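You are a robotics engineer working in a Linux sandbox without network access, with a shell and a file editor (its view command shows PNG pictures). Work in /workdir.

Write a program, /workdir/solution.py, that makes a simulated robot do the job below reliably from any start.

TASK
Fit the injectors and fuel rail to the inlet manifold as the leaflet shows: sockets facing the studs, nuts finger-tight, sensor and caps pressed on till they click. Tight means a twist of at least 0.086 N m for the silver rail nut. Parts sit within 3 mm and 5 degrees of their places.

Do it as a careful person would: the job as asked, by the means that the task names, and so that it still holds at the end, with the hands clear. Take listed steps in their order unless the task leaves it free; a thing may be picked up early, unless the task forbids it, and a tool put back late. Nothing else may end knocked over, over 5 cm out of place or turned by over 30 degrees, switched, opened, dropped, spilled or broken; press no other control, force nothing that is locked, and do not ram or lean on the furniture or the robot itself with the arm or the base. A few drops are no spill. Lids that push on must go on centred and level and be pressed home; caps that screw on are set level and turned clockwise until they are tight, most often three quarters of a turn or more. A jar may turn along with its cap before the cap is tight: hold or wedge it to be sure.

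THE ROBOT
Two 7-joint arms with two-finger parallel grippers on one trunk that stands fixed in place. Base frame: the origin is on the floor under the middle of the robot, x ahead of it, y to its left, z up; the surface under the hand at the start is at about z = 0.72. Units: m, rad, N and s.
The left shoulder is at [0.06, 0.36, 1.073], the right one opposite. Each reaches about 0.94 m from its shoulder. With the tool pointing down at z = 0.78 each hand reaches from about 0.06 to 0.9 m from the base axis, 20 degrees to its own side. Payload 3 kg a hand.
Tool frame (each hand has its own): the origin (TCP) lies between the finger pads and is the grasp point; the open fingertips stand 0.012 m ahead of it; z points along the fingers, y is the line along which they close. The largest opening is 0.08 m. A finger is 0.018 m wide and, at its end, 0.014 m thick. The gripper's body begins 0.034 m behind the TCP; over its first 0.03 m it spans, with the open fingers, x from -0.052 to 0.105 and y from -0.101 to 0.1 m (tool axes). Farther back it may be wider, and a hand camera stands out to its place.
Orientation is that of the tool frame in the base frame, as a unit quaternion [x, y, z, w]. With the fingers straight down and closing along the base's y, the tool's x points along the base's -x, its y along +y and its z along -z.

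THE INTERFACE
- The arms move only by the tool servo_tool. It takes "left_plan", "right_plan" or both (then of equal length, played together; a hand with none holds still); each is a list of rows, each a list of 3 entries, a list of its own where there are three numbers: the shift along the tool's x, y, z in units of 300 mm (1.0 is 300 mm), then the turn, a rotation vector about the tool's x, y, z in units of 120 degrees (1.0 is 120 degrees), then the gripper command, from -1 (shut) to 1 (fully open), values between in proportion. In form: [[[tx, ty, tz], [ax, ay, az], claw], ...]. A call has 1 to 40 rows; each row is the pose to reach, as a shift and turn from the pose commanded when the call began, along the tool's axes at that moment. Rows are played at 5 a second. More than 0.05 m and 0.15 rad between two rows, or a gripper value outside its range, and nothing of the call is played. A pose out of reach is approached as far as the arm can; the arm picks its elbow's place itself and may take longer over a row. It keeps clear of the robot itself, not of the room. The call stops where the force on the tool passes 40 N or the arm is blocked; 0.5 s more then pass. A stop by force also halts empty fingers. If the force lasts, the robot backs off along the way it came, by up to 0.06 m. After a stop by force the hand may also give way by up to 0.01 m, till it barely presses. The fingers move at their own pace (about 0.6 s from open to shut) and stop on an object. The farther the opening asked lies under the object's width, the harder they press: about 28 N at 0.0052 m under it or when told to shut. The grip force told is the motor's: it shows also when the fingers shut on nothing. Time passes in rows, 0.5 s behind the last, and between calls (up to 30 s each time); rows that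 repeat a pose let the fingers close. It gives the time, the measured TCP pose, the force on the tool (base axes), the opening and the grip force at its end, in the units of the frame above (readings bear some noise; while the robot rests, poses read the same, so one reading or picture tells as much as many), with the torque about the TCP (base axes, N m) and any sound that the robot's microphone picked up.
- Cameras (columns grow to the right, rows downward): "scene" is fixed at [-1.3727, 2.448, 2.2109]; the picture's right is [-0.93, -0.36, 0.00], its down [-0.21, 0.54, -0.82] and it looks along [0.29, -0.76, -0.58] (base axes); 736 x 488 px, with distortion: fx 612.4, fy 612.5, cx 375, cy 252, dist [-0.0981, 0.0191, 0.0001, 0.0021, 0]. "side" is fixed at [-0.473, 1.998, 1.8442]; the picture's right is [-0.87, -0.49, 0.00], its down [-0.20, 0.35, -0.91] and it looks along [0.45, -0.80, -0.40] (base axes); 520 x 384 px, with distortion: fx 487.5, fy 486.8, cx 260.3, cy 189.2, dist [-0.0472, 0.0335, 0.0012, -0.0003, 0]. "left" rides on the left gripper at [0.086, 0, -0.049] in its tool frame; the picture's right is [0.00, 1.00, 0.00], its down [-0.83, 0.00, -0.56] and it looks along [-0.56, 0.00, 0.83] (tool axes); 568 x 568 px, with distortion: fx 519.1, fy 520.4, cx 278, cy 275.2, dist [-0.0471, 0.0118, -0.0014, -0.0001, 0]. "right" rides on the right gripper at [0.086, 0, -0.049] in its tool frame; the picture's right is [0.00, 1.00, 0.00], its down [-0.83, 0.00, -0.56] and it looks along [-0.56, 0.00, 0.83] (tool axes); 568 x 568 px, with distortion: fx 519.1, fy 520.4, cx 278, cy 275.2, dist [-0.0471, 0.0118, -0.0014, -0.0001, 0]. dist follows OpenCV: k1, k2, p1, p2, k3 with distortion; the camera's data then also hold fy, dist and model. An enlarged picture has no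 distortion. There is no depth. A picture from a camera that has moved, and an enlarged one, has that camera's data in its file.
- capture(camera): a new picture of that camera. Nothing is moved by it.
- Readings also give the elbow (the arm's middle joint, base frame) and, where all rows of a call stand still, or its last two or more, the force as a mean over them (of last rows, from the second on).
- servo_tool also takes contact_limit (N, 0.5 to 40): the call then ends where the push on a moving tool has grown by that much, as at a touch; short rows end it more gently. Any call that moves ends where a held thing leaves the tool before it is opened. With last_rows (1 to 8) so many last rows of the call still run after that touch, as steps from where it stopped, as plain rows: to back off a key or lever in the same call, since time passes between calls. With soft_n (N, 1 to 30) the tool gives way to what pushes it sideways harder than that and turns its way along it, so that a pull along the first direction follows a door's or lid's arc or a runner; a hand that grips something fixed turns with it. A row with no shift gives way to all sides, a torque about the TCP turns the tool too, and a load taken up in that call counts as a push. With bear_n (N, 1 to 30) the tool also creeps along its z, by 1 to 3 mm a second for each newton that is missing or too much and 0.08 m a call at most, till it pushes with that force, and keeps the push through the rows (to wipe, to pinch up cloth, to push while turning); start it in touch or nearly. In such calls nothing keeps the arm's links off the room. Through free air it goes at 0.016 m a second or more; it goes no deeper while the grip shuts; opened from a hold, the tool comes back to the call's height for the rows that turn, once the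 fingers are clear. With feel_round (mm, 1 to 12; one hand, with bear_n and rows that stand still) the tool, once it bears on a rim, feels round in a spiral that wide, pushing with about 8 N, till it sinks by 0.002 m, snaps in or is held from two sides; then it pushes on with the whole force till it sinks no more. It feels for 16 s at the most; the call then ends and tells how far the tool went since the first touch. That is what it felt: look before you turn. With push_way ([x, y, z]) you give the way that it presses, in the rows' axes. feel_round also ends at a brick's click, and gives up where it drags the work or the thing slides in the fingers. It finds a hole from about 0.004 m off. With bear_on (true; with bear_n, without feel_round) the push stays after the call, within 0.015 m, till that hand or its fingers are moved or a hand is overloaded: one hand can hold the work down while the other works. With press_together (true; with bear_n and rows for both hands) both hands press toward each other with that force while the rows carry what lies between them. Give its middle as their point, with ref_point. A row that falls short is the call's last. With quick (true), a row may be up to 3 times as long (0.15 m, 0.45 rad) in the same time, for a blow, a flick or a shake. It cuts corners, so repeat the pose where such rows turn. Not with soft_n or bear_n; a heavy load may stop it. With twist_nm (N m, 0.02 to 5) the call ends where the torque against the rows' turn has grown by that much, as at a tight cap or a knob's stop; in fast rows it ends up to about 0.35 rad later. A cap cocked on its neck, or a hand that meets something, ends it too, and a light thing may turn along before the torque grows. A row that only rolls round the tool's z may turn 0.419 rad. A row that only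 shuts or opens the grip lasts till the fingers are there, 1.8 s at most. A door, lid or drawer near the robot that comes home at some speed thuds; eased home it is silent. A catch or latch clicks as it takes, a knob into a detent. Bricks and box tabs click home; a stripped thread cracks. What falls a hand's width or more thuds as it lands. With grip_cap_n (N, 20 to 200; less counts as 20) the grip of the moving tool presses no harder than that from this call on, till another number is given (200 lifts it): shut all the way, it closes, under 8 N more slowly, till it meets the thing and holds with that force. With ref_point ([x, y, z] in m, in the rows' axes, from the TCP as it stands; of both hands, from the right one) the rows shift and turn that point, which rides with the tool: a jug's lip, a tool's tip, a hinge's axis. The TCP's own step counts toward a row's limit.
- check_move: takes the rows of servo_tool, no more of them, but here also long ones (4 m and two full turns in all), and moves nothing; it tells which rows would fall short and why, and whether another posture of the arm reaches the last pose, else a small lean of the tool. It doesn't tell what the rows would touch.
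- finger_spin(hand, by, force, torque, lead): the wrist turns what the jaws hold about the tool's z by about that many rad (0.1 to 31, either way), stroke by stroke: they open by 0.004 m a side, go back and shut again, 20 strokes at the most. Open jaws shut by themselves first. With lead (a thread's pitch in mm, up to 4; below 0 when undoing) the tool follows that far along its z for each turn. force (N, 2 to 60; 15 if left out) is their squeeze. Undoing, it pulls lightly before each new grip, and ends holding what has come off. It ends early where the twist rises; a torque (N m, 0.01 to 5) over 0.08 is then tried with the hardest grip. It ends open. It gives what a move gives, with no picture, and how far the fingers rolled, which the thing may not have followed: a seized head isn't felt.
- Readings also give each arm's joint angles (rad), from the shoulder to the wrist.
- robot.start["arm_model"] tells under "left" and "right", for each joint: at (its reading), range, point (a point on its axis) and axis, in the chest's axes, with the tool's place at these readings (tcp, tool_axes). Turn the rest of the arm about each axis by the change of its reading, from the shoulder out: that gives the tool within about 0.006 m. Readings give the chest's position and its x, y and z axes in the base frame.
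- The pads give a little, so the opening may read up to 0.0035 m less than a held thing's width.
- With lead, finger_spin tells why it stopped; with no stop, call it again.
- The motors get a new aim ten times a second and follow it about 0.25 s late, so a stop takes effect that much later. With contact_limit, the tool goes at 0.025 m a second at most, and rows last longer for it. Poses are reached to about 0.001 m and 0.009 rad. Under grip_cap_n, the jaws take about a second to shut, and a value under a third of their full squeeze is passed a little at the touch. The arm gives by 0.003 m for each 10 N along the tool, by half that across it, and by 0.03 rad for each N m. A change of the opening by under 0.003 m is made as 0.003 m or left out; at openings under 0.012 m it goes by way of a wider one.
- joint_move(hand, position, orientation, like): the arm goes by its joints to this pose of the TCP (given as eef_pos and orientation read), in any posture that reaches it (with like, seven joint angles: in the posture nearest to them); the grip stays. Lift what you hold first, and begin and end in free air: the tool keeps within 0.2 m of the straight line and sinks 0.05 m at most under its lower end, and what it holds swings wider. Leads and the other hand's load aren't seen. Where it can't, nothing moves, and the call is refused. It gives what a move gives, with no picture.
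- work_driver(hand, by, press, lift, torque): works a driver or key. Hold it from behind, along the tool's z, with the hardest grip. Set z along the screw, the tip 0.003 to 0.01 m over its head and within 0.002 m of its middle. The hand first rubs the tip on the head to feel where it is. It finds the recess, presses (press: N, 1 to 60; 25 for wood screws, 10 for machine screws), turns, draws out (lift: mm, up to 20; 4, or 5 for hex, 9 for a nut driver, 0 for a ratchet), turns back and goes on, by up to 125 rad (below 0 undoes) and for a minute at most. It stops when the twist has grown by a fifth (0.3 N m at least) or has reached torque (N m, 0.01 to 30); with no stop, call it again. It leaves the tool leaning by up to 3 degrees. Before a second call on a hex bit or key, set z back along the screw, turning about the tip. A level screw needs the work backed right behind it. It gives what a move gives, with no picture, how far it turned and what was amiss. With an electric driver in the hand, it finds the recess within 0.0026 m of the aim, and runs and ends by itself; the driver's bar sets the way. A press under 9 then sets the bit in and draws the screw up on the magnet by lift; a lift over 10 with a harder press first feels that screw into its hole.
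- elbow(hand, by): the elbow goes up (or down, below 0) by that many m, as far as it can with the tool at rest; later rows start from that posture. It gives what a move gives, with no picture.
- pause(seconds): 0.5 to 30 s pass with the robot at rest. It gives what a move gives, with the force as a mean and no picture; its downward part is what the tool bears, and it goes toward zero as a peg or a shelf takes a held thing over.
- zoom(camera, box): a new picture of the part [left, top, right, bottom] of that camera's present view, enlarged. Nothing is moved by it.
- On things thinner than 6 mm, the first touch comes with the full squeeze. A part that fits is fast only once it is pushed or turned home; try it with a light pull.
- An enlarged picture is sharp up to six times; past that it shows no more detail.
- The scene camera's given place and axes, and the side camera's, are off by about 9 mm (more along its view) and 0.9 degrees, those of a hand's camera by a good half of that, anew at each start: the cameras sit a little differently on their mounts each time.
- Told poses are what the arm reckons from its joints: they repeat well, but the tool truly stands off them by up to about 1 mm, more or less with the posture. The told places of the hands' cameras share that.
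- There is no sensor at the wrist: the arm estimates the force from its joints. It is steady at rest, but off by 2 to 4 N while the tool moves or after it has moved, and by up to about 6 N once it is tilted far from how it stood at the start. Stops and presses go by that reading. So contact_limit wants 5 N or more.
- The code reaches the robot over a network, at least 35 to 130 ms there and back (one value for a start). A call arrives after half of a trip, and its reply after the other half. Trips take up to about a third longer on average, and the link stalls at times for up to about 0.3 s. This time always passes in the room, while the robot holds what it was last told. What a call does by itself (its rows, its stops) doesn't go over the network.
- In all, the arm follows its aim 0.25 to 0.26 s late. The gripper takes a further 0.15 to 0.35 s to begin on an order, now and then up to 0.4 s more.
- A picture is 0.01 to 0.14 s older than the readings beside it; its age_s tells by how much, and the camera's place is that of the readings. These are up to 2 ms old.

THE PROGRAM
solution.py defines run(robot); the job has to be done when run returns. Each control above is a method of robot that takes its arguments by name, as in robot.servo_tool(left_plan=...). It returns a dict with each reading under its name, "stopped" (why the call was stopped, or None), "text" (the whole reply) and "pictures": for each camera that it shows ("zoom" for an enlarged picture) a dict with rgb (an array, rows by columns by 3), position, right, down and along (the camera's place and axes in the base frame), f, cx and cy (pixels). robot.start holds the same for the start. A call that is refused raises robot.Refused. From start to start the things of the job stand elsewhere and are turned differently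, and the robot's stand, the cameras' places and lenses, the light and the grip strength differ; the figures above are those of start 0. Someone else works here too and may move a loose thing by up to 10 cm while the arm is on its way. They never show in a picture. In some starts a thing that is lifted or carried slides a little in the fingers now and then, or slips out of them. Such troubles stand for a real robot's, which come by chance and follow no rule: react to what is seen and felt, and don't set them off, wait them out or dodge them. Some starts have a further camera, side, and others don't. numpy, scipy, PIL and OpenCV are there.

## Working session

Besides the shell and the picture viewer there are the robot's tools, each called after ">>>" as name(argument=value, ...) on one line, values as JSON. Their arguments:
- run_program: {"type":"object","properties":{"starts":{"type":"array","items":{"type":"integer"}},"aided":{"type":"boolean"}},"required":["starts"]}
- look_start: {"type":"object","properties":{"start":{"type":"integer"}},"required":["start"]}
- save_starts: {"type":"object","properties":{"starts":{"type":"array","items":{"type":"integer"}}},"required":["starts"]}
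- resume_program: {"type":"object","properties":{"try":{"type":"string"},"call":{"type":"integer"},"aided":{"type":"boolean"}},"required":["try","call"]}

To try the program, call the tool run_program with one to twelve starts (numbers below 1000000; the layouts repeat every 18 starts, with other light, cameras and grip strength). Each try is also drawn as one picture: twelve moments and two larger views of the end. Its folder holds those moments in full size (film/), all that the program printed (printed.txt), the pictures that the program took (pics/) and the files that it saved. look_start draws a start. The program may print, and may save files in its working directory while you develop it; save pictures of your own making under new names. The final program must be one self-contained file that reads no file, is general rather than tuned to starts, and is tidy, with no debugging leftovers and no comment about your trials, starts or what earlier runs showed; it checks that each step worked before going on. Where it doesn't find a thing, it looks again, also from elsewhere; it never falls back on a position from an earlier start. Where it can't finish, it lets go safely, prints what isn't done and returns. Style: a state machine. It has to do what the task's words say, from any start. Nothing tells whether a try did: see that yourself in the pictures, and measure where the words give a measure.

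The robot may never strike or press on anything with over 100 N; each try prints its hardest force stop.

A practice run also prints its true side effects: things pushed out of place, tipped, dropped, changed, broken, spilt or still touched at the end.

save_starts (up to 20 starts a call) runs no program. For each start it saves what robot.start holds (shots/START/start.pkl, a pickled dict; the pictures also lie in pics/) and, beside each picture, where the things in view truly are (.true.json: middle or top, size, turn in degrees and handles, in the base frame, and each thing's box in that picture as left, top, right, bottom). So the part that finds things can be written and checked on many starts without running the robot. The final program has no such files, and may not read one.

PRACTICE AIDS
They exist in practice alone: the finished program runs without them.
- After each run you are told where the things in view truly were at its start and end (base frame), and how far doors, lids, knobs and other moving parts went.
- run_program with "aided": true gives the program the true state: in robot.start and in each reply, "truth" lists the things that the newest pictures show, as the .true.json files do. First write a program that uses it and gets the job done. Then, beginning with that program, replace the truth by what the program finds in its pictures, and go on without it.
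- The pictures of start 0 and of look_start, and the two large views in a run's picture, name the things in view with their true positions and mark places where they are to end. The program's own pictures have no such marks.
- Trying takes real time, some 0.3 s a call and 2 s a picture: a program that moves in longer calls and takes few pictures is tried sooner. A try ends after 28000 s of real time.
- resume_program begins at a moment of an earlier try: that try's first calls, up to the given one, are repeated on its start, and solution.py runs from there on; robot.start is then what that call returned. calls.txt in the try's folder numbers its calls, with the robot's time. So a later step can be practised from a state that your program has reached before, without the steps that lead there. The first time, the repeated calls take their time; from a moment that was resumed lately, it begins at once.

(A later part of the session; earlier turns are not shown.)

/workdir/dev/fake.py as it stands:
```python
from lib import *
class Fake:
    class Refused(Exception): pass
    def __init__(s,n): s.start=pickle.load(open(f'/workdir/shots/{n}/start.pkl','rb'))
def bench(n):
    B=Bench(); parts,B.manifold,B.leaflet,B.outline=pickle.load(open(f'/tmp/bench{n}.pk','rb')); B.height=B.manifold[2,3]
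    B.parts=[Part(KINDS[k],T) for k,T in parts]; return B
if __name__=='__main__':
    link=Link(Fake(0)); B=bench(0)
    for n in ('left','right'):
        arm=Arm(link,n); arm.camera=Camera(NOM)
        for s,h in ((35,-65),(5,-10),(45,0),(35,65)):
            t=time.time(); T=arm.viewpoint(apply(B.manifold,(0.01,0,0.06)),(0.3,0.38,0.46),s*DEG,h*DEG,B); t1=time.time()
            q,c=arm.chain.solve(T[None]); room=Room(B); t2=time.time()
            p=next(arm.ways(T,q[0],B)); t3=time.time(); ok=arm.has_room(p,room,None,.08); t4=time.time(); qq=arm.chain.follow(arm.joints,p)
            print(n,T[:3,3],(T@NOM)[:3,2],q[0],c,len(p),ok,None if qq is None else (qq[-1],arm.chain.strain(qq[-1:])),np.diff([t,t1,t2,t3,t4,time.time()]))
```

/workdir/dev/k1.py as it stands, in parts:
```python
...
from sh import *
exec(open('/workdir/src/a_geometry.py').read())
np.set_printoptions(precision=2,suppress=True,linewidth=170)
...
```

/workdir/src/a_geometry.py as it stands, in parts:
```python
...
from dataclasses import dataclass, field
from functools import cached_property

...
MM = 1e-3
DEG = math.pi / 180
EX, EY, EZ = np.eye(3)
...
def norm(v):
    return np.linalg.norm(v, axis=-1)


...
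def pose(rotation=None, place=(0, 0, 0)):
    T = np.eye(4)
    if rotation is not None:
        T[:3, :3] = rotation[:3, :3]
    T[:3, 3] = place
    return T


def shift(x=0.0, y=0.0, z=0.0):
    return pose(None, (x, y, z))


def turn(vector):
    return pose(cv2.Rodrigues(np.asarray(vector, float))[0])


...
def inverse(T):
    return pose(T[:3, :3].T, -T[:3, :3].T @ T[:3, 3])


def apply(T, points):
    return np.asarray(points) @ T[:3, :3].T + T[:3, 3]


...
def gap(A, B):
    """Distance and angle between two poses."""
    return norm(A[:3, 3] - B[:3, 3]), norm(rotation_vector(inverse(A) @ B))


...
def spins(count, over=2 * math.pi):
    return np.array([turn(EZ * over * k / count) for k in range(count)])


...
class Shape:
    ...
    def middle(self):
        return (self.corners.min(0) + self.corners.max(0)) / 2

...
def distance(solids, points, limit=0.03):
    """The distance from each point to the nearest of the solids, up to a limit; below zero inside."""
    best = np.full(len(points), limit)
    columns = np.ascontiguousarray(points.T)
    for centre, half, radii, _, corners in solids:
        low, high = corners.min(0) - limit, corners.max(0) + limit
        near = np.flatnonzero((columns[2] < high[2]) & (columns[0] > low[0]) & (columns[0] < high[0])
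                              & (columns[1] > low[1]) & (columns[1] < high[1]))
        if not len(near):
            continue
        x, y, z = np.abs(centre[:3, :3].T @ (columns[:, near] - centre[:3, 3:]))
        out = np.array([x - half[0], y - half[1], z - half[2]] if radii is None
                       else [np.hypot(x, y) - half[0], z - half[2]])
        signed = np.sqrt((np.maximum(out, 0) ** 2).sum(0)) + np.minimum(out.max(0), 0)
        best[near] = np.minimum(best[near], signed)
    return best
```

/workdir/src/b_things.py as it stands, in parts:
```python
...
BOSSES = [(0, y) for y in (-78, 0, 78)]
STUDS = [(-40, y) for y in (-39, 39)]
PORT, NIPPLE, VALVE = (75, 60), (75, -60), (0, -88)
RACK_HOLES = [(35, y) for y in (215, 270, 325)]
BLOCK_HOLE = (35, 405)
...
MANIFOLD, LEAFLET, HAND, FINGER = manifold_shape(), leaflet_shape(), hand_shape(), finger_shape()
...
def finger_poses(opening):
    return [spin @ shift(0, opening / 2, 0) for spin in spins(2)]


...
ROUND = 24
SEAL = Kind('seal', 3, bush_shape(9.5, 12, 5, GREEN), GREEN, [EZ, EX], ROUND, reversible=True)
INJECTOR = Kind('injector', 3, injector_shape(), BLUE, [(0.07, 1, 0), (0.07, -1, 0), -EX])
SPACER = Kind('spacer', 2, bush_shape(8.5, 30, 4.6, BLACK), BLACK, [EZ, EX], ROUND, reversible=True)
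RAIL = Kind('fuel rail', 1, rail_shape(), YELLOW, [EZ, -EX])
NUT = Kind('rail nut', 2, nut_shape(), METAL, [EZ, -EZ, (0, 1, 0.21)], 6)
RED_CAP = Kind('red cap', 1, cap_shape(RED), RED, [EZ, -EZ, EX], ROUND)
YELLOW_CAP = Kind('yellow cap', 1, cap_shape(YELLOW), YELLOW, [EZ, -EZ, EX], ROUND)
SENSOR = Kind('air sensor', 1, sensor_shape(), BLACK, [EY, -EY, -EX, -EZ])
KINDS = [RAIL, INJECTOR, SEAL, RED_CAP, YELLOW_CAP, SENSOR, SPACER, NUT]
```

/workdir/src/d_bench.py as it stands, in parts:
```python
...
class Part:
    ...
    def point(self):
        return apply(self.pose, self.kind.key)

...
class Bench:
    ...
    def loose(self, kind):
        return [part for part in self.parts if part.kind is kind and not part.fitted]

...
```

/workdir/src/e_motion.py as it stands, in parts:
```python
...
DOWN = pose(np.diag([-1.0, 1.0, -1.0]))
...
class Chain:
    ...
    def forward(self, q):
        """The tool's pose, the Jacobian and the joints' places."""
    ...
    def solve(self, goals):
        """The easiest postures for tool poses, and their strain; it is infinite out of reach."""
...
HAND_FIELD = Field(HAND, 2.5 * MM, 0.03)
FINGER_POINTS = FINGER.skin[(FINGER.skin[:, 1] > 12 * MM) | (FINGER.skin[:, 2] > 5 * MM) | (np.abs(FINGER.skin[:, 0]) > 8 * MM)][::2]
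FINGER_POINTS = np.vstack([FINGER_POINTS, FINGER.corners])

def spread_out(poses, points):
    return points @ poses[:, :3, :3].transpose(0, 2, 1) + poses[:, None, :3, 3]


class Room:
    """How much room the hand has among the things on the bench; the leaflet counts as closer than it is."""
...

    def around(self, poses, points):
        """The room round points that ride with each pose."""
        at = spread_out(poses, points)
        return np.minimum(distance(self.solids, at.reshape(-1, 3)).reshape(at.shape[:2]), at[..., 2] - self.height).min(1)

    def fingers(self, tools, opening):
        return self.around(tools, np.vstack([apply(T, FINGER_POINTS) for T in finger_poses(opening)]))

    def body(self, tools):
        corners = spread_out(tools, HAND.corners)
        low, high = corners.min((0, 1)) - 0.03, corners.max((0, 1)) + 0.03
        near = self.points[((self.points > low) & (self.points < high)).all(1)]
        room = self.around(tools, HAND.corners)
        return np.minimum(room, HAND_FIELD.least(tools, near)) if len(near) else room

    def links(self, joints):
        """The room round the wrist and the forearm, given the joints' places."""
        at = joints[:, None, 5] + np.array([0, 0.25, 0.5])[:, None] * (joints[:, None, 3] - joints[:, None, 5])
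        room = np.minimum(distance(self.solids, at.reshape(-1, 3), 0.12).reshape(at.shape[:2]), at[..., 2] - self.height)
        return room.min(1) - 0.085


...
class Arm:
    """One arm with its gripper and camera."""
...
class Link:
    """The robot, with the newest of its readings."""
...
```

View /workdir/start0/pics/000_left.png

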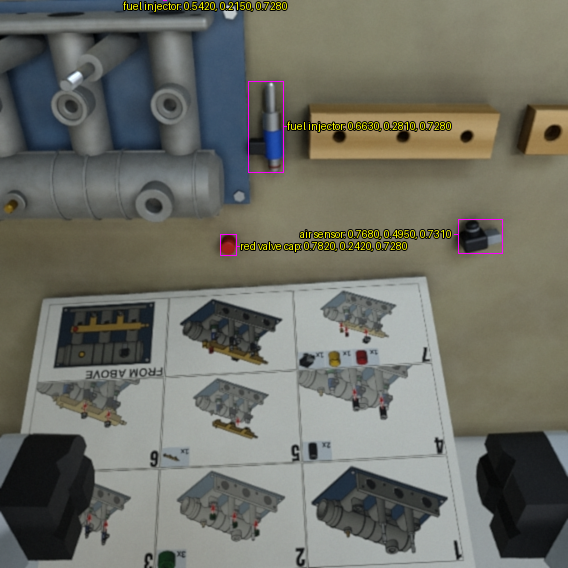

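```bash
cd /workdir && python3 - <<'E'
import re
p='src/a_geometry.py'; s=open(p).read()
s=s.replace("""    columns = np.ascontiguousarray(points.T)
    for centre, half, radii, _, corners in solids:
        low, high = corners.min(0) - limit, corners.max(0) + limit
        near =""","""    columns = np.ascontiguousarray(points.T)
    least, most = columns.min(1, initial=np.inf), columns.max(1, initial=-np.inf)
    for centre, half, radii, _, corners in solids:
        low, high = corners.min(0) - limit, corners.max(0) + limit
        if (low > most).any() or (high < least).any():
            continue
        near =""")
s=s.replace("from functools import cached_property","from functools import cache, cached_property")
open(p,'w').write(s)
p='src/e_motion.py'; s=open(p).read()
s=s.replace("""        at = spread_out(poses, points)
        return np.minimum(distance(self.solids, at.reshape(-1, 3)).reshape(at.shape[:2]), at[..., 2] - self.height).min(1)

    def fingers(self, tools, opening):
        return self.around(tools, np.vstack([apply(T, FINGER_POINTS) for T in finger_poses(opening)]))
""","""        at = spread_out(poses, points)
        room = distance(self.solids, at.reshape(-1, 3)).reshape(at.shape[:2])
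        return np.minimum(room, (at[..., 2] - self.height) * floor).min(1)

    def fingers(self, tools, opening, floor=1):
        return self.around(tools, finger_points(opening), floor)
""")
s=s.replace('''    def around(self, poses, points):
        """The room round points that ride with each pose."""''','''    def around(self, poses, points, floor=1):
        """The room round points that ride with each pose; the room over the bench top counts floor times."""''')
s=s.replace("""def spread_out(poses, points):
    return points @ poses[:, :3, :3].transpose(0, 2, 1) + poses[:, None, :3, 3]
""","""def finger_points(opening):
    \"\"\"Points on both fingers in the tool frame, for one opening or for each of many.\"\"\"
    left = FINGER_POINTS + np.multiply.outer(opening, EY / 2)[..., None, :]
    return np.concatenate([left, left * (-1, -1, 1)], -2)


def spread_out(poses, points):
    return points @ poses[:, :3, :3].transpose(0, 2, 1) + poses[:, None, :3, 3]
""")
open(p,'w').write(s)
E
cat > src/f_plan.py <<'E'
# ---------------------------------------------------------------------------------------------
# Grips, and the route of a part to its seat
# ---------------------------------------------------------------------------------------------

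@dataclass(eq=False)
class Seat:
    """A place in the manifold's frame where a part goes straight down by some way (mm) till it is home."""
    kind: Kind
    spot: tuple
    height: float
    way: float
    final: bool = True
    part: Part = None

    def home(self, bench):
        return bench.manifold @ shift(*np.array([*self.spot, self.height]) * MM)


def leaflet_seats():
    return ([Seat(SEAL, spot, 56.5, 4) for spot in BOSSES] + [Seat(INJECTOR, spot, 44.5, 24) for spot in BOSSES]
            + [Seat(SPACER, spot, 109, 46) for spot in STUDS] + [Seat(RAIL, (0, 0), 115, 16)]
            + [Seat(NUT, spot, 143, 12) for spot in STUDS]
            + [Seat(RED_CAP, VALVE, 143, 12), Seat(YELLOW_CAP, NIPPLE, 72, 12), Seat(SENSOR, PORT, 67.5, 13)])


HOLDERS = [Seat(INJECTOR, spot, 6, 24, False) for spot in RACK_HOLES] + [Seat(SENSOR, BLOCK_HOLE, 7, 13, False)]

# Where the pads may bear (mm): on either side of lines along the part's z, seen from so many sides.
Hold = namedtuple('Hold', 'spot width low high azimuths spread', defaults=[(0,), (0,)])
HOLDS = {
    SEAL: [Hold((0, 0), 19, 0.5, 11.5)],
    SPACER: [Hold((0, 0), 17, 0.5, 29.5)],
    NUT: [Hold((0, 0), 13, 2, 11, spread=(-3, 3))],
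    RED_CAP: [Hold((0, 0), 15, 0.5, 16.5)],
    YELLOW_CAP: [Hold((0, 0), 15, 0.5, 16.5)],
    INJECTOR: [Hold((0, 0), 17, 24, 66.5, range(0, 360, 15))],
    SENSOR: [Hold((0, 0), 21.8, 15, 27, (0, 180), (-6, 0, 6)), Hold((-7, 0), 37.9, 17.5, 26.5, (90, 270), (-5, 0, 5))],
    RAIL: [Hold((0, y), 18.8, 13, 26, (90, 270), (-8, 0, 8)) for y in (0, -15, 15)],
}
TILTS = np.array([0, 10, 20, 35, 50, 62, 70, 80, 90, 105, 120, 135, 150, 180]) * DEG
BACK_OFF = 0.06
Grips = namedtuple('Grips', 'tools widths costs')
Hop = namedtuple('Hop', 'arm part grip width opening pick lift target seat cost')


@cache
def grips_of(kind):
    """The ways to hold a kind of part: the tool's pose in its frame, the width, and how poor the hold is."""
    found = {}
    for (x, y), width, low, high, azimuths, spread in HOLDS[kind]:
        lines = np.array([(u, 0, z) for u in spread for z in np.arange(low, high, 0.25)]) * MM
        for tilt in np.concatenate([TILTS, -TILTS[1:-1]]):
            reach = 9 * abs(math.sin(tilt))
            step = 3.0 if high - low > 20 else 1.5
            for height, bite in itertools.product(np.arange(low - 3, high + 3, step), (9, 6.5, 4.5, 2.8)):
                if reach < 2 and bite != 9:
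                    continue
                T = shift(z=height * MM) @ turn(tilt * EY) @ DOWN @ shift(z=(bite - 12) * MM)
                u, _, z = apply(inverse(T), lines).T / MM
                inside = np.minimum(9 - np.abs(u), 8.5 - np.abs(z - 3.5))
                length = 0.25 * (inside > 0.8).sum() / len(spread)
                if length > 2.5 and inside.max() > 2.2:
                    cost = (4.5 / length) ** 2 + (2.6 / inside.max()) ** 2 + 0.25 * abs(math.sin(tilt)) + abs(y) / 40
                    for azimuth in azimuths:
                        found[len(found)] = (shift(x * MM, y * MM) @ turn(azimuth * DEG * EZ) @ T, width * MM, cost)
    tools, widths, costs = map(np.array, zip(*found.values()))
    free = HAND_FIELD.least(tools, kind.shape.skin) > 3.5 * MM
    for back in (0, 10 * MM, 20 * MM, 30 * MM):
        points = spread_out(tools @ shift(z=-back), finger_points(widths + 5 * MM))
        free &= distance(kind.shape.solids, points.reshape(-1, 3)).reshape(len(tools), -1).min(1) > (0.3 if kind is NUT else 1.8) * MM
    return Grips(tools[free], widths[free], costs[free])


def likenesses(kind, T):
    """The poses in which a part looks as it does in T."""
    poses = T @ spins(kind.symmetry)
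    if kind.reversible:
        poses = np.vstack([poses, poses @ shift(z=2 * kind.shape.middle[2]) @ turn(math.pi * EX)])
    return poses


def risen(poses, by):
    poses = poses.copy()
    poses[:, :3, 3] += by
    return poses


def tightness(room, least):
    """What it costs to have only so much room."""
    return np.where(room > least, (1.6 * least / np.maximum(room, 1e-6)) ** 2, np.inf)


class Planner:
    """Finds the next hop of a part: to its seat if a grip allows, else to a holder or a free spot first."""

    def __init__(self, bench, arms, part, shunned=()):
        self.bench, self.arms, self.part, self.kind = bench, arms, part, part.kind
        self.room, self.grips = Room(bench, part), grips_of(part.kind)
        self.shunned = shunned
        self.arrivals = {}

    def narrowness(self, tools, openings):
        """The cost of the hand's standing in poses, and of backing out of them."""
        cost = np.zeros(len(tools))
        low = np.minimum(spread_out(tools, HAND.corners)[..., 2].min(1) - 4 * MM,
                         spread_out(tools, FINGER.corners)[..., 2].min(1))
        cost[low < self.bench.height] = np.inf
        for test in (lambda k: tightness(self.room.body(tools[k]), 3.5 * MM),
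                     lambda k: tightness(self.room.fingers(tools[k], openings[k], floor=2), 1.2 * MM),
                     lambda k: self.blocked(tools[k], openings[k], -tools[k, :3, 2] * BACK_OFF)):
            if len(left := np.flatnonzero(np.isfinite(cost))):
                cost[left] += test(left)
        return cost

    def blocked(self, tools, openings, way):
        """Infinite where the hand can't move by a way, else zero."""
        free = np.ones(len(tools), bool)
        for share in (0.25, 0.6, 1.0):
            if len(left := np.flatnonzero(free)):
                there = risen(tools, share * way)[left]
                free[left] = (self.room.body(there) > 3.5 * MM) & (self.room.fingers(there, openings[left]) > 1.2 * MM)
        return np.where(free, 0, np.inf)

    def effort(self, arm, tools, cost):
        """Costs with the arm's strain in each pose added."""
        cost = cost.copy()
        if len(left := np.flatnonzero(np.isfinite(cost))):
            postures, strain = arm.chain.solve(tools[left])
            cost[left] += strain + np.where(self.room.links(arm.chain.forward(postures)[2]) > 0, 0, np.inf)
        return cost

    def picks(self, T, held):
        """For each arm the ways to take the part from a pose, as {grip's index: (cost, tool, opening, lift)}."""
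        poses = likenesses(self.kind, T)
        tools = (poses[:, None] @ self.grips.tools).reshape(-1, 4, 4)
        index = np.tile(np.arange(len(self.grips.tools)), len(poses))
        level = np.abs(tools[:, 2, 1]) < 0.45
        tools, index = (column[level & (tools[:, 2, 2] < -0.2)] for column in (tools, index))
        widths = self.grips.widths[index]
        cost, openings = self.narrowness(tools, widths + 5 * MM), widths + 5 * MM
        keep = np.flatnonzero(np.isfinite(cost))
        tools, index, widths, cost, openings = (column[keep] for column in (tools, index, widths, cost, openings))
        cost += 1.2
        for margin, toll in ((8 * MM, 0.4), (14 * MM, 0)):
            wider = self.narrowness(tools, widths + margin) + toll
            openings, cost = np.where(wider < cost, widths + margin, openings), np.minimum(wider, cost)
        lifts = np.tile(EZ * (0.04 if held else 0.03), (len(tools), 1))
        stuck = np.isinf(self.blocked(tools, widths, lifts))
        if held:
            cost[stuck] = np.inf
        elif self.room.around(risen(np.array([T] * 3), np.outer((0.01, 0.02, 0.03), EZ)), self.kind.shape.skin).min() < -1 * MM:
            stuck[:] = True
        lifts[stuck] = -tools[stuck, :3, 2] * 0.05
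        cost += self.grips.costs[index] + 0.5 * stuck + 3 * np.abs(tools[:, 2, 1])
        for failed in self.shunned:
            cost += 2.0 * (norm(tools[:, :3, 3] - failed[:3, 3]) < 12 * MM) * (np.einsum('nij,ij->n', tools[:, :3, :3], failed[:3, :3]) > 2.9)
        found = {}
        for arm in self.arms:
            total = self.effort(arm, tools, cost)
            order = np.argsort(total)[:np.isfinite(total).sum()][::-1]
            found[arm] = {index[k]: (total[k], tools[k], openings[k], lifts[k]) for k in order}
        return found

    def hops(self, picks, targets, seat):
        """The best hop to each of some poses of the part, cheapest first."""
        best = {}
        chosen = sorted({g for ways in picks.values() for g in self.varied(ways, targets[0])})
        if not chosen:
            return []
        tools = (targets[:, None] @ self.grips.tools[chosen]).reshape(-1, 4, 4)
        which, index = np.repeat(np.arange(len(targets)), len(chosen)), np.tile(chosen, len(targets))
        widths = self.grips.widths[index]
        cost = self.narrowness(tools, widths + 6 * MM)
        if len(left := np.flatnonzero(np.isfinite(cost))):
            cost[left] += self.blocked(tools[left], widths[left], EZ * ((seat.way if seat else 0) + 25) * MM)
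        if seat and seat.final:
            cost += 2.5 * (1 + tools[:, 2, 2])
        for arm, ways in picks.items():
            total = self.effort(arm, tools, cost + [ways[g][0] if g in ways else np.inf for g in index])
            for k in np.flatnonzero(np.isfinite(total)):
                _, pick, opening, lift = ways[index[k]]
                total[k] += 0.15 * gap(pick, tools[k])[1]
                if which[k] not in best or total[k] < best[which[k]].cost:
                    best[which[k]] = Hop(arm, self.part, self.grips.tools[index[k]], widths[k], opening, pick, lift,
                                         targets[which[k]], seat, total[k])
        return sorted(best.values(), key=lambda hop: hop.cost)

    def varied(self, ways, target):
        """The few best grips from each direction that don't come from below at a target."""
        groups = {}
        for g in sorted(ways, key=lambda g: ways[g][0]):
            tool = target @ self.grips.tools[g]
            if tool[2, 2] < -0.15 and (self.kind is not NUT or tool[2, 2] < -0.999 or target[2, 3] < self.bench.height + 0.02):
                groups.setdefault(tuple(tool[:3, :3].round(1).ravel()), {}).setdefault(round(tool[2, 3] / (1.5 * MM)), g)
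        return [g for group in list(groups.values())[:24] for g in list(group.values())[:6]]

    def free_spots(self):
        """Places on the bench with room all round, which both arms reach."""
        spots = np.array([(x, y, self.bench.height) for x in np.arange(0.40, 0.62, 0.03) for y in np.arange(-0.24, 0.25, 0.04)])
        room = distance(self.room.solids, spots + 0.01 * EZ, 0.3) - self.kind.shape.radius
        cost = 20 * np.maximum(0.07 - room, 0) + 2 * np.abs(spots[:, 1]) + 3 * np.abs(spots[:, 0] - 0.47)
        order = [k for k in np.argsort(cost) if room[k] > 0.015]
        return [spots[order[0]]] + [spots[k] for k in order if norm(spots[k] - spots[order[0]]) > 0.1][:1] if order else []

    def stops(self, T, held):
        """Where the part may be put down on its way: pairs of poses and their holder, if any."""
        if not held:
            for holder in HOLDERS:
                home = holder.home(self.bench)
                if holder.kind is self.kind and self.room.around(risen(home[None], 0.035 * EZ), self.kind.shape.skin)[0] > 4 * MM:
                    yield home @ spins(12), holder
        rests = sorted(self.kind.rests, key=lambda rest: -rest[2, :3] @ T[2, :3])[:1 if self.kind.symmetry == 1 else 3]
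        for spot, rest in itertools.product(self.free_spots(), rests if held is not self.kind else []):
            yield shift(*spot) @ spins(8) @ rest, None

    def route(self, T, seat, held=False, depth=2):
        """The first hop of the cheapest route from a pose to a seat, with the cost of it all; or None."""
        picks = self.picks(T, held)
        home = seat.home(self.bench)
        found = self.hops(picks, home @ spins(ROUND if self.kind.symmetry > 1 else 1), seat)[:1]
        for targets, holder in self.stops(T, held) if depth else ():
            toll = 1.5 if holder else 3.0
            least = min([hop.cost for hop in found], default=np.inf)
            if least < (6 if holder or self.kind not in (INJECTOR, SENSOR) else 13):
                continue
            for hop in self.hops(picks, targets, holder)[:3 if holder else 8 if depth > 1 else 0]:
                if hop.cost + toll + 1 > least:
                    break
                key = hop.target.round(4).tobytes()
                if key not in self.arrivals:
                    self.arrivals[key] = self.route(hop.target, seat, bool(holder), 0 if holder else depth - 1)
                if rest := self.arrivals[key]:
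                    found.append(hop._replace(cost=hop.cost + rest.cost + toll))
                    least = min(least, found[-1].cost)
                    if rest.cost < (4 if holder or self.kind not in (INJECTOR, SENSOR) else 10):
                        break
        return min(found, key=lambda hop: hop.cost, default=None)
E
cat > dev/t_plan.py <<'E'
from fake import *
def desc(h,B):
    G=h.grip; tl=np.degrees(np.arccos(-G[2,2])); pl=h.target@G
    where='SEAT' if h.seat and h.seat.final else 'holder%s'%(h.seat.spot,) if h.seat else 'spot%s'%(h.target[:2,3].round(2),)
    return f"{h.arm.name[0]} {where} c{h.cost:.1f} th{tl:.0f} pick{np.degrees(np.arccos(-h.pick[2,2])):.0f} tip{apply(G,(0,0,.012))[2]*1e3:.0f} m{(h.opening-h.width)*1e3:.0f} yaw{np.degrees(np.arctan2(-pl[1,0],-pl[0,0])):.0f}"
if __name__=='__main__':
  for k in KINDS:
    t=time.time(); g=grips_of(k); print(k.name,len(g.tools),round(time.time()-t,1),end='; ')
  print()
  for n in eval(sys.argv[1]):
    link=Link(Fake(n)); B=bench(n); arms=[Arm(link,s) for s in ('left','right')]
    print('== start',n,B.manifold[:2,3])
    for seat in leaflet_seats():
        t=time.time(); parts=B.loose(seat.kind)
        if not parts: print('  no',seat.kind.name); B.parts.append(Part(seat.kind,seat.home(B),fitted=True)); continue
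        part=min(parts,key=lambda p:norm(p.point-seat.home(B)[:3,3])); held=False; out=[]; at=apply(inverse(B.manifold),part.point)*1e3
        for i in range(4):
            h=Planner(B,arms,part).route(part.pose,seat,held)
            if h is None: out.append('NONE'); break
            out.append(desc(h,B)); part.pose=h.target; held=bool(h.seat)
            if h.seat and h.seat.final: break
        part.pose=seat.home(B); part.fitted=True
        if len(sys.argv)<3 or 'NONE' in out or len(out)>1+(seat.kind in (INJECTOR,SENSOR)) or float(out[0].split(' c')[1].split()[0])>(10 if seat.kind in (INJECTOR,SENSOR) else 5):
            print(f'  {seat.kind.name[:8]:8} {at.round()} {time.time()-t:.1f}s',' | '.join(out))
E
ls /tmp/bench*.pk | wc -l; python3 dev/t_plan.py "[0]"
```

```text
18
fuel rail 583 1.8; injector 13421 10.4; seal 1062 0.1; red cap 1340 0.2; yellow cap 1340 0.1; air sensor 3936 0.6; spacer 1084 0.1; rail nut 888 0.2; 
== start 0 [0.63 0.13]
  seal     [-107. -127.    6.] 45.2s NONE
  seal     [-205.  170.    7.] 49.4s NONE
  seal     [-15. 432.   6.] 47.2s NONE
  injector [-96.  95.   9.] 0.1s NONE
  injector [ 49. 158.   9.] 0.1s NONE
  injector [-148.  109.    9.] 0.2s l SEAT c5.4 th80 pick11 tip36 m14 yaw90
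  spacer   [-106. -297.   15.] 11.9s l SEAT c0.5 th0 pick0 tip16 m14 yaw-60
  spacer   [-147. -361.   15.] 9.5s l SEAT c0.5 th0 pick0 tip16 m14 yaw-60
  fuel rai [  12. -432.   19.] 0.4s r SEAT c1.0 th0 pick0 tip13 m14 yaw90
  rail nut [ 182. -206.    7.] 2.3s r spot[ 0.46 -0.12] c6.0 th10 pick10 tip4 m14 yaw90 | l SEAT c1.2 th0 pick0 tip3 m14 yaw-30
  rail nut [ -27. -368.    6.] 0.3s r SEAT c1.3 th0 pick0 tip3 m14 yaw30
  red cap  [154. 111.   9.] 0.9s l SEAT c1.0 th10 pick10 tip8 m14 yaw0
  yellow c [  23. -271.    8.] 4.6s r SEAT c1.1 th10 pick10 tip7 m14 yaw150
  air sens [149. 359.  11.] 22.4s NONE
```

```bash
cd /workdir && cat > src/f_plan.py <<'E'
# ---------------------------------------------------------------------------------------------
# Grips, and the route of a part to its seat
# ---------------------------------------------------------------------------------------------

@dataclass(eq=False)
class Seat:
    """A place in the manifold's frame where a part goes straight down by some way till it is home (mm)."""
    kind: Kind
    spot: tuple
    height: float
    way: float
    final: bool = True
    part: Part = None

    def home(self, bench):
        return bench.manifold @ shift(*np.array([*self.spot, self.height]) * MM)

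    @property
    def sunk(self):
        """How much of the part ends up inside a hole."""
        return self.way * MM if self.kind in (SEAL, INJECTOR, SENSOR) else 0.0


def leaflet_seats():
    return ([Seat(SEAL, spot, 56.5, 4) for spot in BOSSES] + [Seat(INJECTOR, spot, 44.5, 24) for spot in BOSSES]
            + [Seat(SPACER, spot, 109, 46) for spot in STUDS] + [Seat(RAIL, (0, 0), 115, 16)]
            + [Seat(NUT, spot, 143, 12) for spot in STUDS]
            + [Seat(RED_CAP, VALVE, 143, 12), Seat(YELLOW_CAP, NIPPLE, 72, 12), Seat(SENSOR, PORT, 67.5, 13)])


HOLDERS = [Seat(INJECTOR, spot, 6, 24, False) for spot in RACK_HOLES] + [Seat(SENSOR, BLOCK_HOLE, 7, 13, False)]

# Where the pads may bear (mm): a width across the part, between two heights, aimed at some levels.
Hold = namedtuple('Hold', 'spot width low high levels azimuths breadth', defaults=[(0,), (0,)])
HOLDS = {
    SEAL: [Hold((0, 0), 19, 0.5, 11.5, (6, 9, 11.5, 14.5, 16))],
    SPACER: [Hold((0, 0), 17, 0.5, 29.5, (10, 17, 23, 28))],
    NUT: [Hold((0, 0), 13, 2, 11, (6.5, 9, 12, 14), breadth=(-3, 3))],
    RED_CAP: [Hold((0, 0), 15, 0.5, 16.5, (8, 11, 14, 17, 20))],
    YELLOW_CAP: [Hold((0, 0), 15, 0.5, 16.5, (8, 11, 14, 17, 20))],
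    INJECTOR: [Hold((0, 0), 17, 24, 66.5, (28, 33, 38, 46, 56, 62, 66), range(0, 360, 15))],
    SENSOR: [Hold((0, 0), 21.8, 15, 27, (21, 24, 27, 30), (0, 180), (-6, 0, 6)),
             Hold((-7, 0), 37.9, 17.5, 26.5, (22, 25, 28), (90, 270), (-5, 0, 5))],
    RAIL: [Hold((0, y), 18.8, 13, 26, (21, 24), (90, 270), (-8, 0, 8)) for y in (0, -12, 12)],
}
TILTS = np.array([0, 12, 24, 36, 48, 63, 70, 80, 90, 105, 120, 135, 155, 180]) * DEG
BACK_OFF = 0.06
Grips = namedtuple('Grips', 'tools widths costs depths')
Hop = namedtuple('Hop', 'arm part grip width opening pick lift target seat cost')


@cache
def grips_of(kind):
    """The ways to hold a part: the tool's pose in its frame, the width, the cost and the fingers' lowest point."""
    found = []
    for (x, y), width, low, high, levels, azimuths, breadth in HOLDS[kind]:
        lines = np.array([(u, 0, z) for u in breadth for z in np.arange(low, high, 0.25)]) * MM
        for tilt, level, bite in itertools.product([*TILTS, *-TILTS[1:-1]], levels, (9, 6.5, 4.5, 3)):
            T = shift(z=level * MM) @ turn(tilt * EY) @ DOWN @ shift(z=(bite - 12) * MM)
            u, _, z = apply(inverse(T), lines).T / MM
            inside = np.minimum(9 - np.abs(u), 8.5 - np.abs(z - 3.5))
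            length = 0.25 * (inside > 0.8).sum() / len(breadth)
            if length > 2.5 and inside.max() > 2.2 and (bite == 9 or abs(math.sin(tilt)) > 0.7):
                cost = (4.5 / length) ** 2 + (2.6 / inside.max()) ** 2 + 0.25 * abs(math.sin(tilt)) + abs(y) / 40
                found += [(shift(x * MM, y * MM) @ turn(azimuth * DEG * EZ) @ T, width * MM, cost) for azimuth in azimuths]
    tools, widths, costs = map(np.array, zip(*found))
    free = HAND_FIELD.least(tools, kind.shape.skin) > 3.5 * MM
    for back in (0, 12 * MM, 24 * MM):
        points = spread_out(tools @ shift(z=-back), finger_points(widths + 5 * MM))
        free &= distance(kind.shape.solids, points.reshape(-1, 3)).reshape(len(tools), -1).min(1) > (0.3 if kind is NUT else 1.8) * MM
    return Grips(tools[free], widths[free], costs[free], spread_out(tools[free], FINGER.corners)[..., 2].min(1))


def likenesses(kind, T):
    """The poses in which a part looks as it does in T."""
    poses = T @ spins(kind.symmetry)
    if kind.reversible:
        poses = np.vstack([poses, poses @ shift(z=2 * kind.shape.middle[2]) @ turn(math.pi * EX)])
    return poses


def risen(poses, by):
    poses = poses.copy()
    poses[:, :3, 3] += by
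    return poses


def tightness(room, least):
    """What it costs to have only so much room."""
    return np.where(room > least, (1.6 * least / np.maximum(room, 1e-6)) ** 2, np.inf)


def add_costs(cost, *tests):
    """Add to the costs what each test says of those that are still finite."""
    for test in tests:
        if len(left := np.flatnonzero(np.isfinite(cost))):
            cost[left] += test(left)
    return cost


class Planner:
    """Finds the next hop of a part: to its seat if a grip allows, else to a holder or a free spot first."""

    def __init__(self, bench, arms, part, shunned=()):
        self.bench, self.arms, self.part, self.kind = bench, arms, part, part.kind
        self.room, self.grips = Room(bench, part), grips_of(part.kind)
        self.shunned = shunned

    def upright(self, poses):
        """For each pose of the part and each grip, whether the hand comes from above and clears the bench."""
        rows = np.einsum('pj,gjk->pgk', poses[:, 2], self.grips.tools)
        possible = (np.abs(rows[..., 1]) < 0.4) & (rows[..., 2] < -0.15)
        low = np.minimum((rows[possible, :3] @ HAND.corners.T).min(1) - 3 * MM, (rows[possible, :3] @ FINGER.corners.T).min(1))
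        possible[possible] = low + rows[possible, 3] > self.bench.height + 0.5 * MM
        return possible

    def blocked(self, tools, openings, way):
        """Infinite where the hand can't move by a way, else zero."""
        cost = np.zeros(len(tools))
        for share in (0.3, 1.0):
            there = risen(tools, share * way)
            add_costs(cost, lambda k: np.where(self.room.body(there[k]) > 3.5 * MM, 0, np.inf),
                      lambda k: np.where(self.room.fingers(there[k], openings[k], floor=2) > 1.2 * MM, 0, np.inf))
        return cost

    def narrowness(self, tools, openings):
        """The cost of the hand's standing in poses, and of backing out of them."""
        return add_costs(np.zeros(len(tools)), lambda k: tightness(self.room.body(tools[k]), 3.5 * MM),
                         lambda k: tightness(self.room.fingers(tools[k], openings[k], floor=2), 1.2 * MM),
                         lambda k: self.blocked(tools[k], openings[k], -tools[k, :3, 2] * BACK_OFF))

    def effort(self, arm, tools):
        postures, strain = arm.chain.solve(tools)
        return np.where(self.room.links(arm.chain.forward(postures)[2]) > 0, strain, np.inf)

    def picks(self, T, tools, widths, held):
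        """The costs of taking the part with some tool poses, with the openings to come with and the ways to lift it."""
        openings = widths + 5 * MM
        cost = self.narrowness(tools, openings) + 3 * np.abs(tools[:, 2, 1]) + 1.5
        least = self.room.fingers(tools, openings, floor=9)
        for margin, relief in ((8 * MM, 1.0), (14 * MM, 0.5)):
            wider = (self.room.fingers(tools, widths + margin, floor=9) > np.minimum(least - 0.1 * MM, margin / 3)) & (openings > widths + margin / 2)
            openings, cost = np.where(wider, widths + margin, openings), cost - relief * wider
        lifts = np.tile(0.04 * EZ, (len(tools), 1))
        stuck = np.isinf(add_costs(cost.copy(), lambda k: self.blocked(tools[k], widths[k], lifts[k])))
        stuck |= not held and self.room.around(risen(np.array([T] * 3), np.outer((0.01, 0.02, 0.03), EZ)), self.kind.shape.skin).min() < -2 * MM
        lifts[stuck] = -tools[stuck, :3, 2] * 0.05
        cost[stuck] += np.inf if held else 0.5
        for failed in self.shunned:
            cost += 2.0 * (norm(tools[:, :3, 3] - failed[:3, 3]) < 12 * MM) * (np.einsum('nij,ij->n', tools[:, :3, :3], failed[:3, :3]) > 2.9)
        return cost, openings, lifts

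    def hops(self, T, held, targets, seat, bound):
        """The best hops from a pose to some others that cost less than a bound, cheapest first."""
        grips, poses, best = self.grips, likenesses(self.kind, T), {}
        can_pick, can_place = self.upright(poses), self.upright(targets)
        static = grips.costs + np.where(can_pick.any(0) & can_place.any(0), 0, np.inf)
        if seat:
            static[grips.depths < seat.sunk + 1.2 * MM] = np.inf
        if seat and seat.final:
            static += (2.5 if self.kind is not NUT else 1e4) * (1 + grips.tools[:, 2, 2])
        order = np.argsort(static)[:(static < bound).sum()]
        size = max(4, 400 // max(len(poses), len(targets)))
        for chunk in (order[first:first + size] for first in range(0, len(order), size)):
            if static[chunk[0]] + 0.8 > min([bound] + [hop.cost for hop in best.values()]):
                break
            p, g = np.nonzero(can_pick[:, chunk])
            taking = poses[p] @ grips.tools[chunk[g]]
            base, openings, lifts = self.picks(T, taking, grips.widths[chunk[g]], held)
            for arm in self.arms:
                cost = add_costs(base + static[chunk[g]], lambda k: self.effort(arm, taking[k]))
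                taken = {g[k]: k for k in np.argsort(cost)[:(cost < bound).sum()][::-1]}
                t, h = np.nonzero(can_place[:, chunk] & np.isin(np.arange(len(chunk)), list(taken)))
                placing, widths = targets[t] @ grips.tools[chunk[h]], grips.widths[chunk[h]]
                total = add_costs(np.array([cost[taken[k]] for k in h]), lambda k: self.effort(arm, placing[k]),
                                  lambda k: self.narrowness(placing[k], widths[k] + 6 * MM),
                                  lambda k: self.blocked(placing[k], widths[k], EZ * ((seat.way if seat else 0) + 25) * MM))
                for k in np.flatnonzero(total < bound):
                    j = taken[h[k]]
                    hop = Hop(arm, self.part, grips.tools[chunk[h[k]]], widths[k], openings[j], taking[j], lifts[j], targets[t[k]],
                              seat, total[k] + 0.15 * gap(taking[j], placing[k])[1])
                    best[t[k]] = min(hop, best.get(t[k], hop), key=lambda hop: hop.cost)
        return sorted(best.values(), key=lambda hop: hop.cost)

    def free_spots(self):
        """Two places on the bench with room all round, which both arms reach."""
        spots = np.array([(x, y, self.bench.height) for x in np.arange(0.40, 0.62, 0.03) for y in np.arange(-0.24, 0.25, 0.04)])
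        room = distance(self.room.solids, spots + 0.01 * EZ, 0.3) - self.kind.shape.radius
        cost = 20 * np.maximum(0.07 - room, 0) + 2 * np.abs(spots[:, 1]) + 3 * np.abs(spots[:, 0] - 0.47)
        order = [k for k in np.argsort(cost) if room[k] > 0.015]
        return [spots[k] for k in order[:1]] + [spots[k] for k in order if norm(spots[k] - spots[order[0]]) > 0.1][:1]

    def stops(self, T, held, spots):
        """Where the part may be put down on its way: sets of poses, each with its holder or None."""
        for holder in HOLDERS if not held else ():
            home = holder.home(self.bench)
            if holder.kind is self.kind and self.room.around(risen(home[None], 0.035 * EZ), self.kind.shape.skin)[0] > 4 * MM:
                yield home @ spins(12), holder
        rests = sorted(self.kind.rests, key=lambda rest: -rest[2, :3] @ T[2, :3])
        for rest, spot in itertools.product(rests, self.free_spots()) if spots else ():
            yield shift(*spot) @ spins(8) @ rest, None

    def route(self, T, seat, held=False, spots=1, bound=40):
        """The first hop of a cheap route from a pose to a seat, with the cost of the whole route; or None."""
        found = self.hops(T, held, seat.home(self.bench) @ spins(ROUND if self.kind.symmetry > 1 else 1), seat, bound)[:1]
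        usual = 5.0 if self.kind in (INJECTOR, SENSOR) else 1.0
        for targets, holder in self.stops(T, held, spots):
            ahead = 2.5 if holder else 4.0 + usual
            least = min([bound] + [hop.cost for hop in found])
            if least < ahead + (4.0 if holder else 3.0):
                continue
            for hop in self.hops(T, held, targets, holder, least - ahead)[:3 if holder else 6]:
                toll = 1.5 if holder else 3.0
                if rest := self.route(hop.target, seat, bool(holder), 0 if holder else spots - 1, least - hop.cost - toll):
                    found.append(hop._replace(cost=hop.cost + rest.cost + toll))
                    least = found[-1].cost
                    if rest.cost + toll < ahead + 2:
                        break
        return min(found, key=lambda hop: hop.cost, default=None)
E
python3 dev/t_plan.py "[0]"
```

```text
fuel rail 49 0.1; injector 4892 2.5; seal 351 0.0; red cap 362 0.0; yellow cap 362 0.0; air sensor 1016 0.1; spacer 296 0.0; rail nut 282 0.0; 
== start 0 [0.63 0.13]
  seal     [-107. -127.    6.] 0.2s l SEAT c3.0 th0 pick0 tip7 m14 yaw-15
  seal     [-205.  170.    7.] 0.2s r SEAT c3.0 th0 pick0 tip7 m14 yaw90
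  seal     [-15. 432.   6.] 0.1s l SEAT c2.8 th0 pick0 tip7 m14 yaw15
  injector [-96.  95.   9.] 0.2s NONE
  injector [ 49. 158.   9.] 0.2s NONE
  injector [-148.  109.    9.] 0.1s l SEAT c5.4 th80 pick11 tip37 m14 yaw90
  spacer   [-106. -297.   15.] 0.3s l SEAT c0.5 th0 pick0 tip14 m14 yaw-60
  spacer   [-147. -361.   15.] 0.3s l SEAT c0.5 th0 pick0 tip14 m14 yaw-60
  fuel rai [  12. -432.   19.] 0.1s r SEAT c1.0 th0 pick0 tip15 m14 yaw90
  rail nut [ 182. -206.    7.] 0.5s r spot[0.46 0.  ] c6.2 th24 pick24 tip6 m14 yaw135 | r SEAT c1.4 th0 pick0 tip3 m14 yaw15
  rail nut [ -27. -368.    6.] 0.1s r SEAT c1.4 th0 pick0 tip3 m14 yaw30
  red cap  [154. 111.   9.] 0.2s l SEAT c0.9 th12 pick12 tip8 m14 yaw0
  yellow c [  23. -271.    8.] 0.6s r SEAT c1.2 th0 pick0 tip5 m14 yaw150
  air sens [149. 359.  11.] 1.3s l spot[ 0.46 -0.02] c11.3 th90 pick0 tip22 m14 yaw90 | l holder(35, 405) c6.7 th63 pick27 tip24 m14 yaw120 | l SEAT c1.6 th0 pick0 tip18 m14 yaw-180
```

```bash
cd /workdir && cat > dev/t_dbg.py <<'E'
from t_plan import *
n=int(sys.argv[1]); link=Link(Fake(n)); B=bench(n); arms=[Arm(link,s) for s in ('left','right')]
kind=eval(sys.argv[2]); at=np.array(eval(sys.argv[3]))
part=min(B.loose(kind),key=lambda p:norm(apply(inverse(B.manifold),p.point)[:2]*1e3-at)); P=Planner(B,arms,part); print((inverse(B.manifold)@part.pose)*[1,1,1,1e3])
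poses=likenesses(kind,part.pose); cp=P.upright(poses); p,g=np.nonzero(cp); print('upright',len(g))
tools=poses[p]@P.grips.tools[g]; w=P.grips.widths[g]
body=P.room.body(tools); fin=P.room.fingers(tools,w+5*MM,floor=2); c,o,l=P.picks(part.pose,tools,w,False)
ef=[P.effort(a,tools) for a in arms]
hold=[h for h in HOLDERS if h.kind is kind]
cpl=P.upright(hold[0].home(B)@spins(12)).any(0) if hold else np.ones(len(P.grips.costs),bool)
k=np.lexsort((-fin,~cpl[g]))[:int(sys.argv[4]) if len(sys.argv)>4 else 25]
for i in k:
    G=P.grips.tools[g[i]]; print(f"th{np.degrees(np.arccos(-G[2,2])):.0f} camup{int(G[2,0]>0)} yz{tools[i,2,1]:.2f} tip{apply(G,(0,0,.012))*1e3} gc{P.grips.costs[g[i]]:.1f} dep{P.grips.depths[g[i]]*1e3:.0f} body{body[i]*1e3:.1f} fin{fin[i]*1e3:.1f} c{c[i]:.1f} eff{ef[0][i]:.1f},{ef[1][i]:.1f} place{cpl[g[i]]}")
E
python3 dev/t_dbg.py 0 INJECTOR "(-96,95)" 14; python3 dev/t_dbg.py 0 INJECTOR "(49,158)" 14
```

```text
[[  -0.94    0.07   -0.32  -78.97]
 [  -0.32    0.02    0.95   44.3 ]
 [   0.07    1.      0.      8.75]
 [   0.      0.      0.   1000.  ]]
upright 141
th70 camup1 yz0.19 tip[-0.73 -2.72 36.97] gc0.7 dep29 body6.5 fin-3.6 cinf eff0.9,inf placeTrue
th70 camup1 yz0.19 tip[-0.73 -2.72 31.97] gc0.7 dep24 body4.0 fin-3.6 cinf eff2.8,1.8 placeTrue
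th63 camup1 yz-0.07 tip[-0.   -2.67 31.64] gc0.6 dep24 body-6.0 fin-3.7 cinf eff0.5,inf placeTrue
th63 camup1 yz-0.07 tip[-0.   -2.67 26.64] gc0.6 dep19 body-8.5 fin-4.0 cinf eff0.5,inf placeTrue
th70 camup1 yz-0.07 tip[-0.   -2.82 31.97] gc0.7 dep24 body-6.0 fin-4.1 cinf eff0.6,inf placeTrue
th63 camup1 yz0.19 tip[-0.69 -2.58 31.64] gc0.6 dep24 body3.9 fin-5.3 cinf eff0.6,inf placeTrue
th63 camup1 yz0.19 tip[-0.69 -2.58 26.64] gc0.6 dep19 body1.5 fin-5.3 cinf eff0.6,inf placeTrue
th70 camup1 yz0.19 tip[-1.09 -4.08 31.46] gc0.5 dep23 body4.0 fin-6.4 cinf eff2.8,1.9 placeTrue
th80 camup1 yz0.19 tip[-0.76 -2.85 37.48] gc0.8 dep29 body9.0 fin-1.6 cinf eff1.8,1.0 placeFalse
th80 camup0 yz-0.19 tip[-0.76 -2.85 37.48] gc0.8 dep29 body9.0 fin-1.6 cinf eff1.7,0.1 placeFalse
th90 camup1 yz0.19 tip[-0.78 -2.9  28.  ] gc1.1 dep18 body6.5 fin-3.1 cinf eff0.4,0.4 placeFalse
th90 camup0 yz-0.19 tip[-0.78 -2.9  28.  ] gc1.1 dep18 body-2.2 fin-3.1 cinf eff0.7,0.1 placeFalse
th90 camup1 yz0.19 tip[-1.16 -4.35 28.  ] gc0.7 dep18 body4.0 fin-3.2 cinf eff0.4,0.4 placeFalse
th90 camup0 yz-0.19 tip[-1.16 -4.35 28.  ] gc0.7 dep18 body-2.5 fin-3.2 cinf eff0.8,0.1 placeFalse
[[  -0.03    0.      1.     -4.38]
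 [   1.     -0.07    0.03  156.19]
 [   0.07    1.      0.      9.16]
 [   0.      0.      0.   1000.  ]]
upright 161
th63 camup1 yz-0.07 tip[-0.   -2.67 31.64] gc0.6 dep24 body-22.9 fin-1.5 cinf eff0.3,inf placeTrue
th63 camup1 yz-0.07 tip[-0.   -2.67 26.64] gc0.6 dep19 body-19.0 fin-1.5 cinf eff0.3,inf placeTrue
th70 camup1 yz-0.07 tip[-0.   -2.82 31.97] gc0.7 dep24 body-21.5 fin-1.5 cinf eff0.3,inf placeTrue
th70 camup1 yz-0.07 tip[-0.   -4.23 31.46] gc0.5 dep23 body-20.7 fin-2.4 cinf eff0.3,inf placeTrue
th63 camup1 yz0.19 tip[-0.69 -2.58 26.64] gc0.6 dep19 body-10.5 fin-7.3 cinf eff0.3,inf placeTrue
th70 camup1 yz0.19 tip[-1.09 -4.08 31.46] gc0.5 dep23 body-8.0 fin-7.5 cinf eff0.3,inf placeTrue
th63 camup1 yz0.19 tip[-0.69 -2.58 31.64] gc0.6 dep24 body-11.0 fin-7.5 cinf eff0.3,inf placeTrue
th70 camup1 yz0.19 tip[-0.73 -2.72 36.97] gc0.7 dep29 body-8.8 fin-7.7 cinf eff0.3,inf placeTrue
th70 camup1 yz0.19 tip[-0.73 -2.72 31.97] gc0.7 dep24 body-8.0 fin-7.7 cinf eff0.3,inf placeTrue
th90 camup1 yz-0.07 tip[-0.  -6.5 28. ] gc0.5 dep18 body-9.0 fin-0.9 cinf eff0.3,inf placeFalse
th90 camup0 yz0.07 tip[-0.  -6.5 28. ] gc0.5 dep18 body-8.0 fin-0.9 cinf eff0.1,inf placeFalse
th90 camup1 yz-0.07 tip[-0.  -6.5 33. ] gc0.5 dep23 body-7.4 fin-0.9 cinf eff0.3,inf placeFalse
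th90 camup0 yz0.07 tip[-0.  -6.5 33. ] gc0.5 dep23 body-7.4 fin-0.9 cinf eff0.1,inf placeFalse
th90 camup1 yz-0.07 tip[-0.  -6.5 38. ] gc0.5 dep28 body-12.2 fin-0.9 cinf eff0.3,inf placeFalse
```

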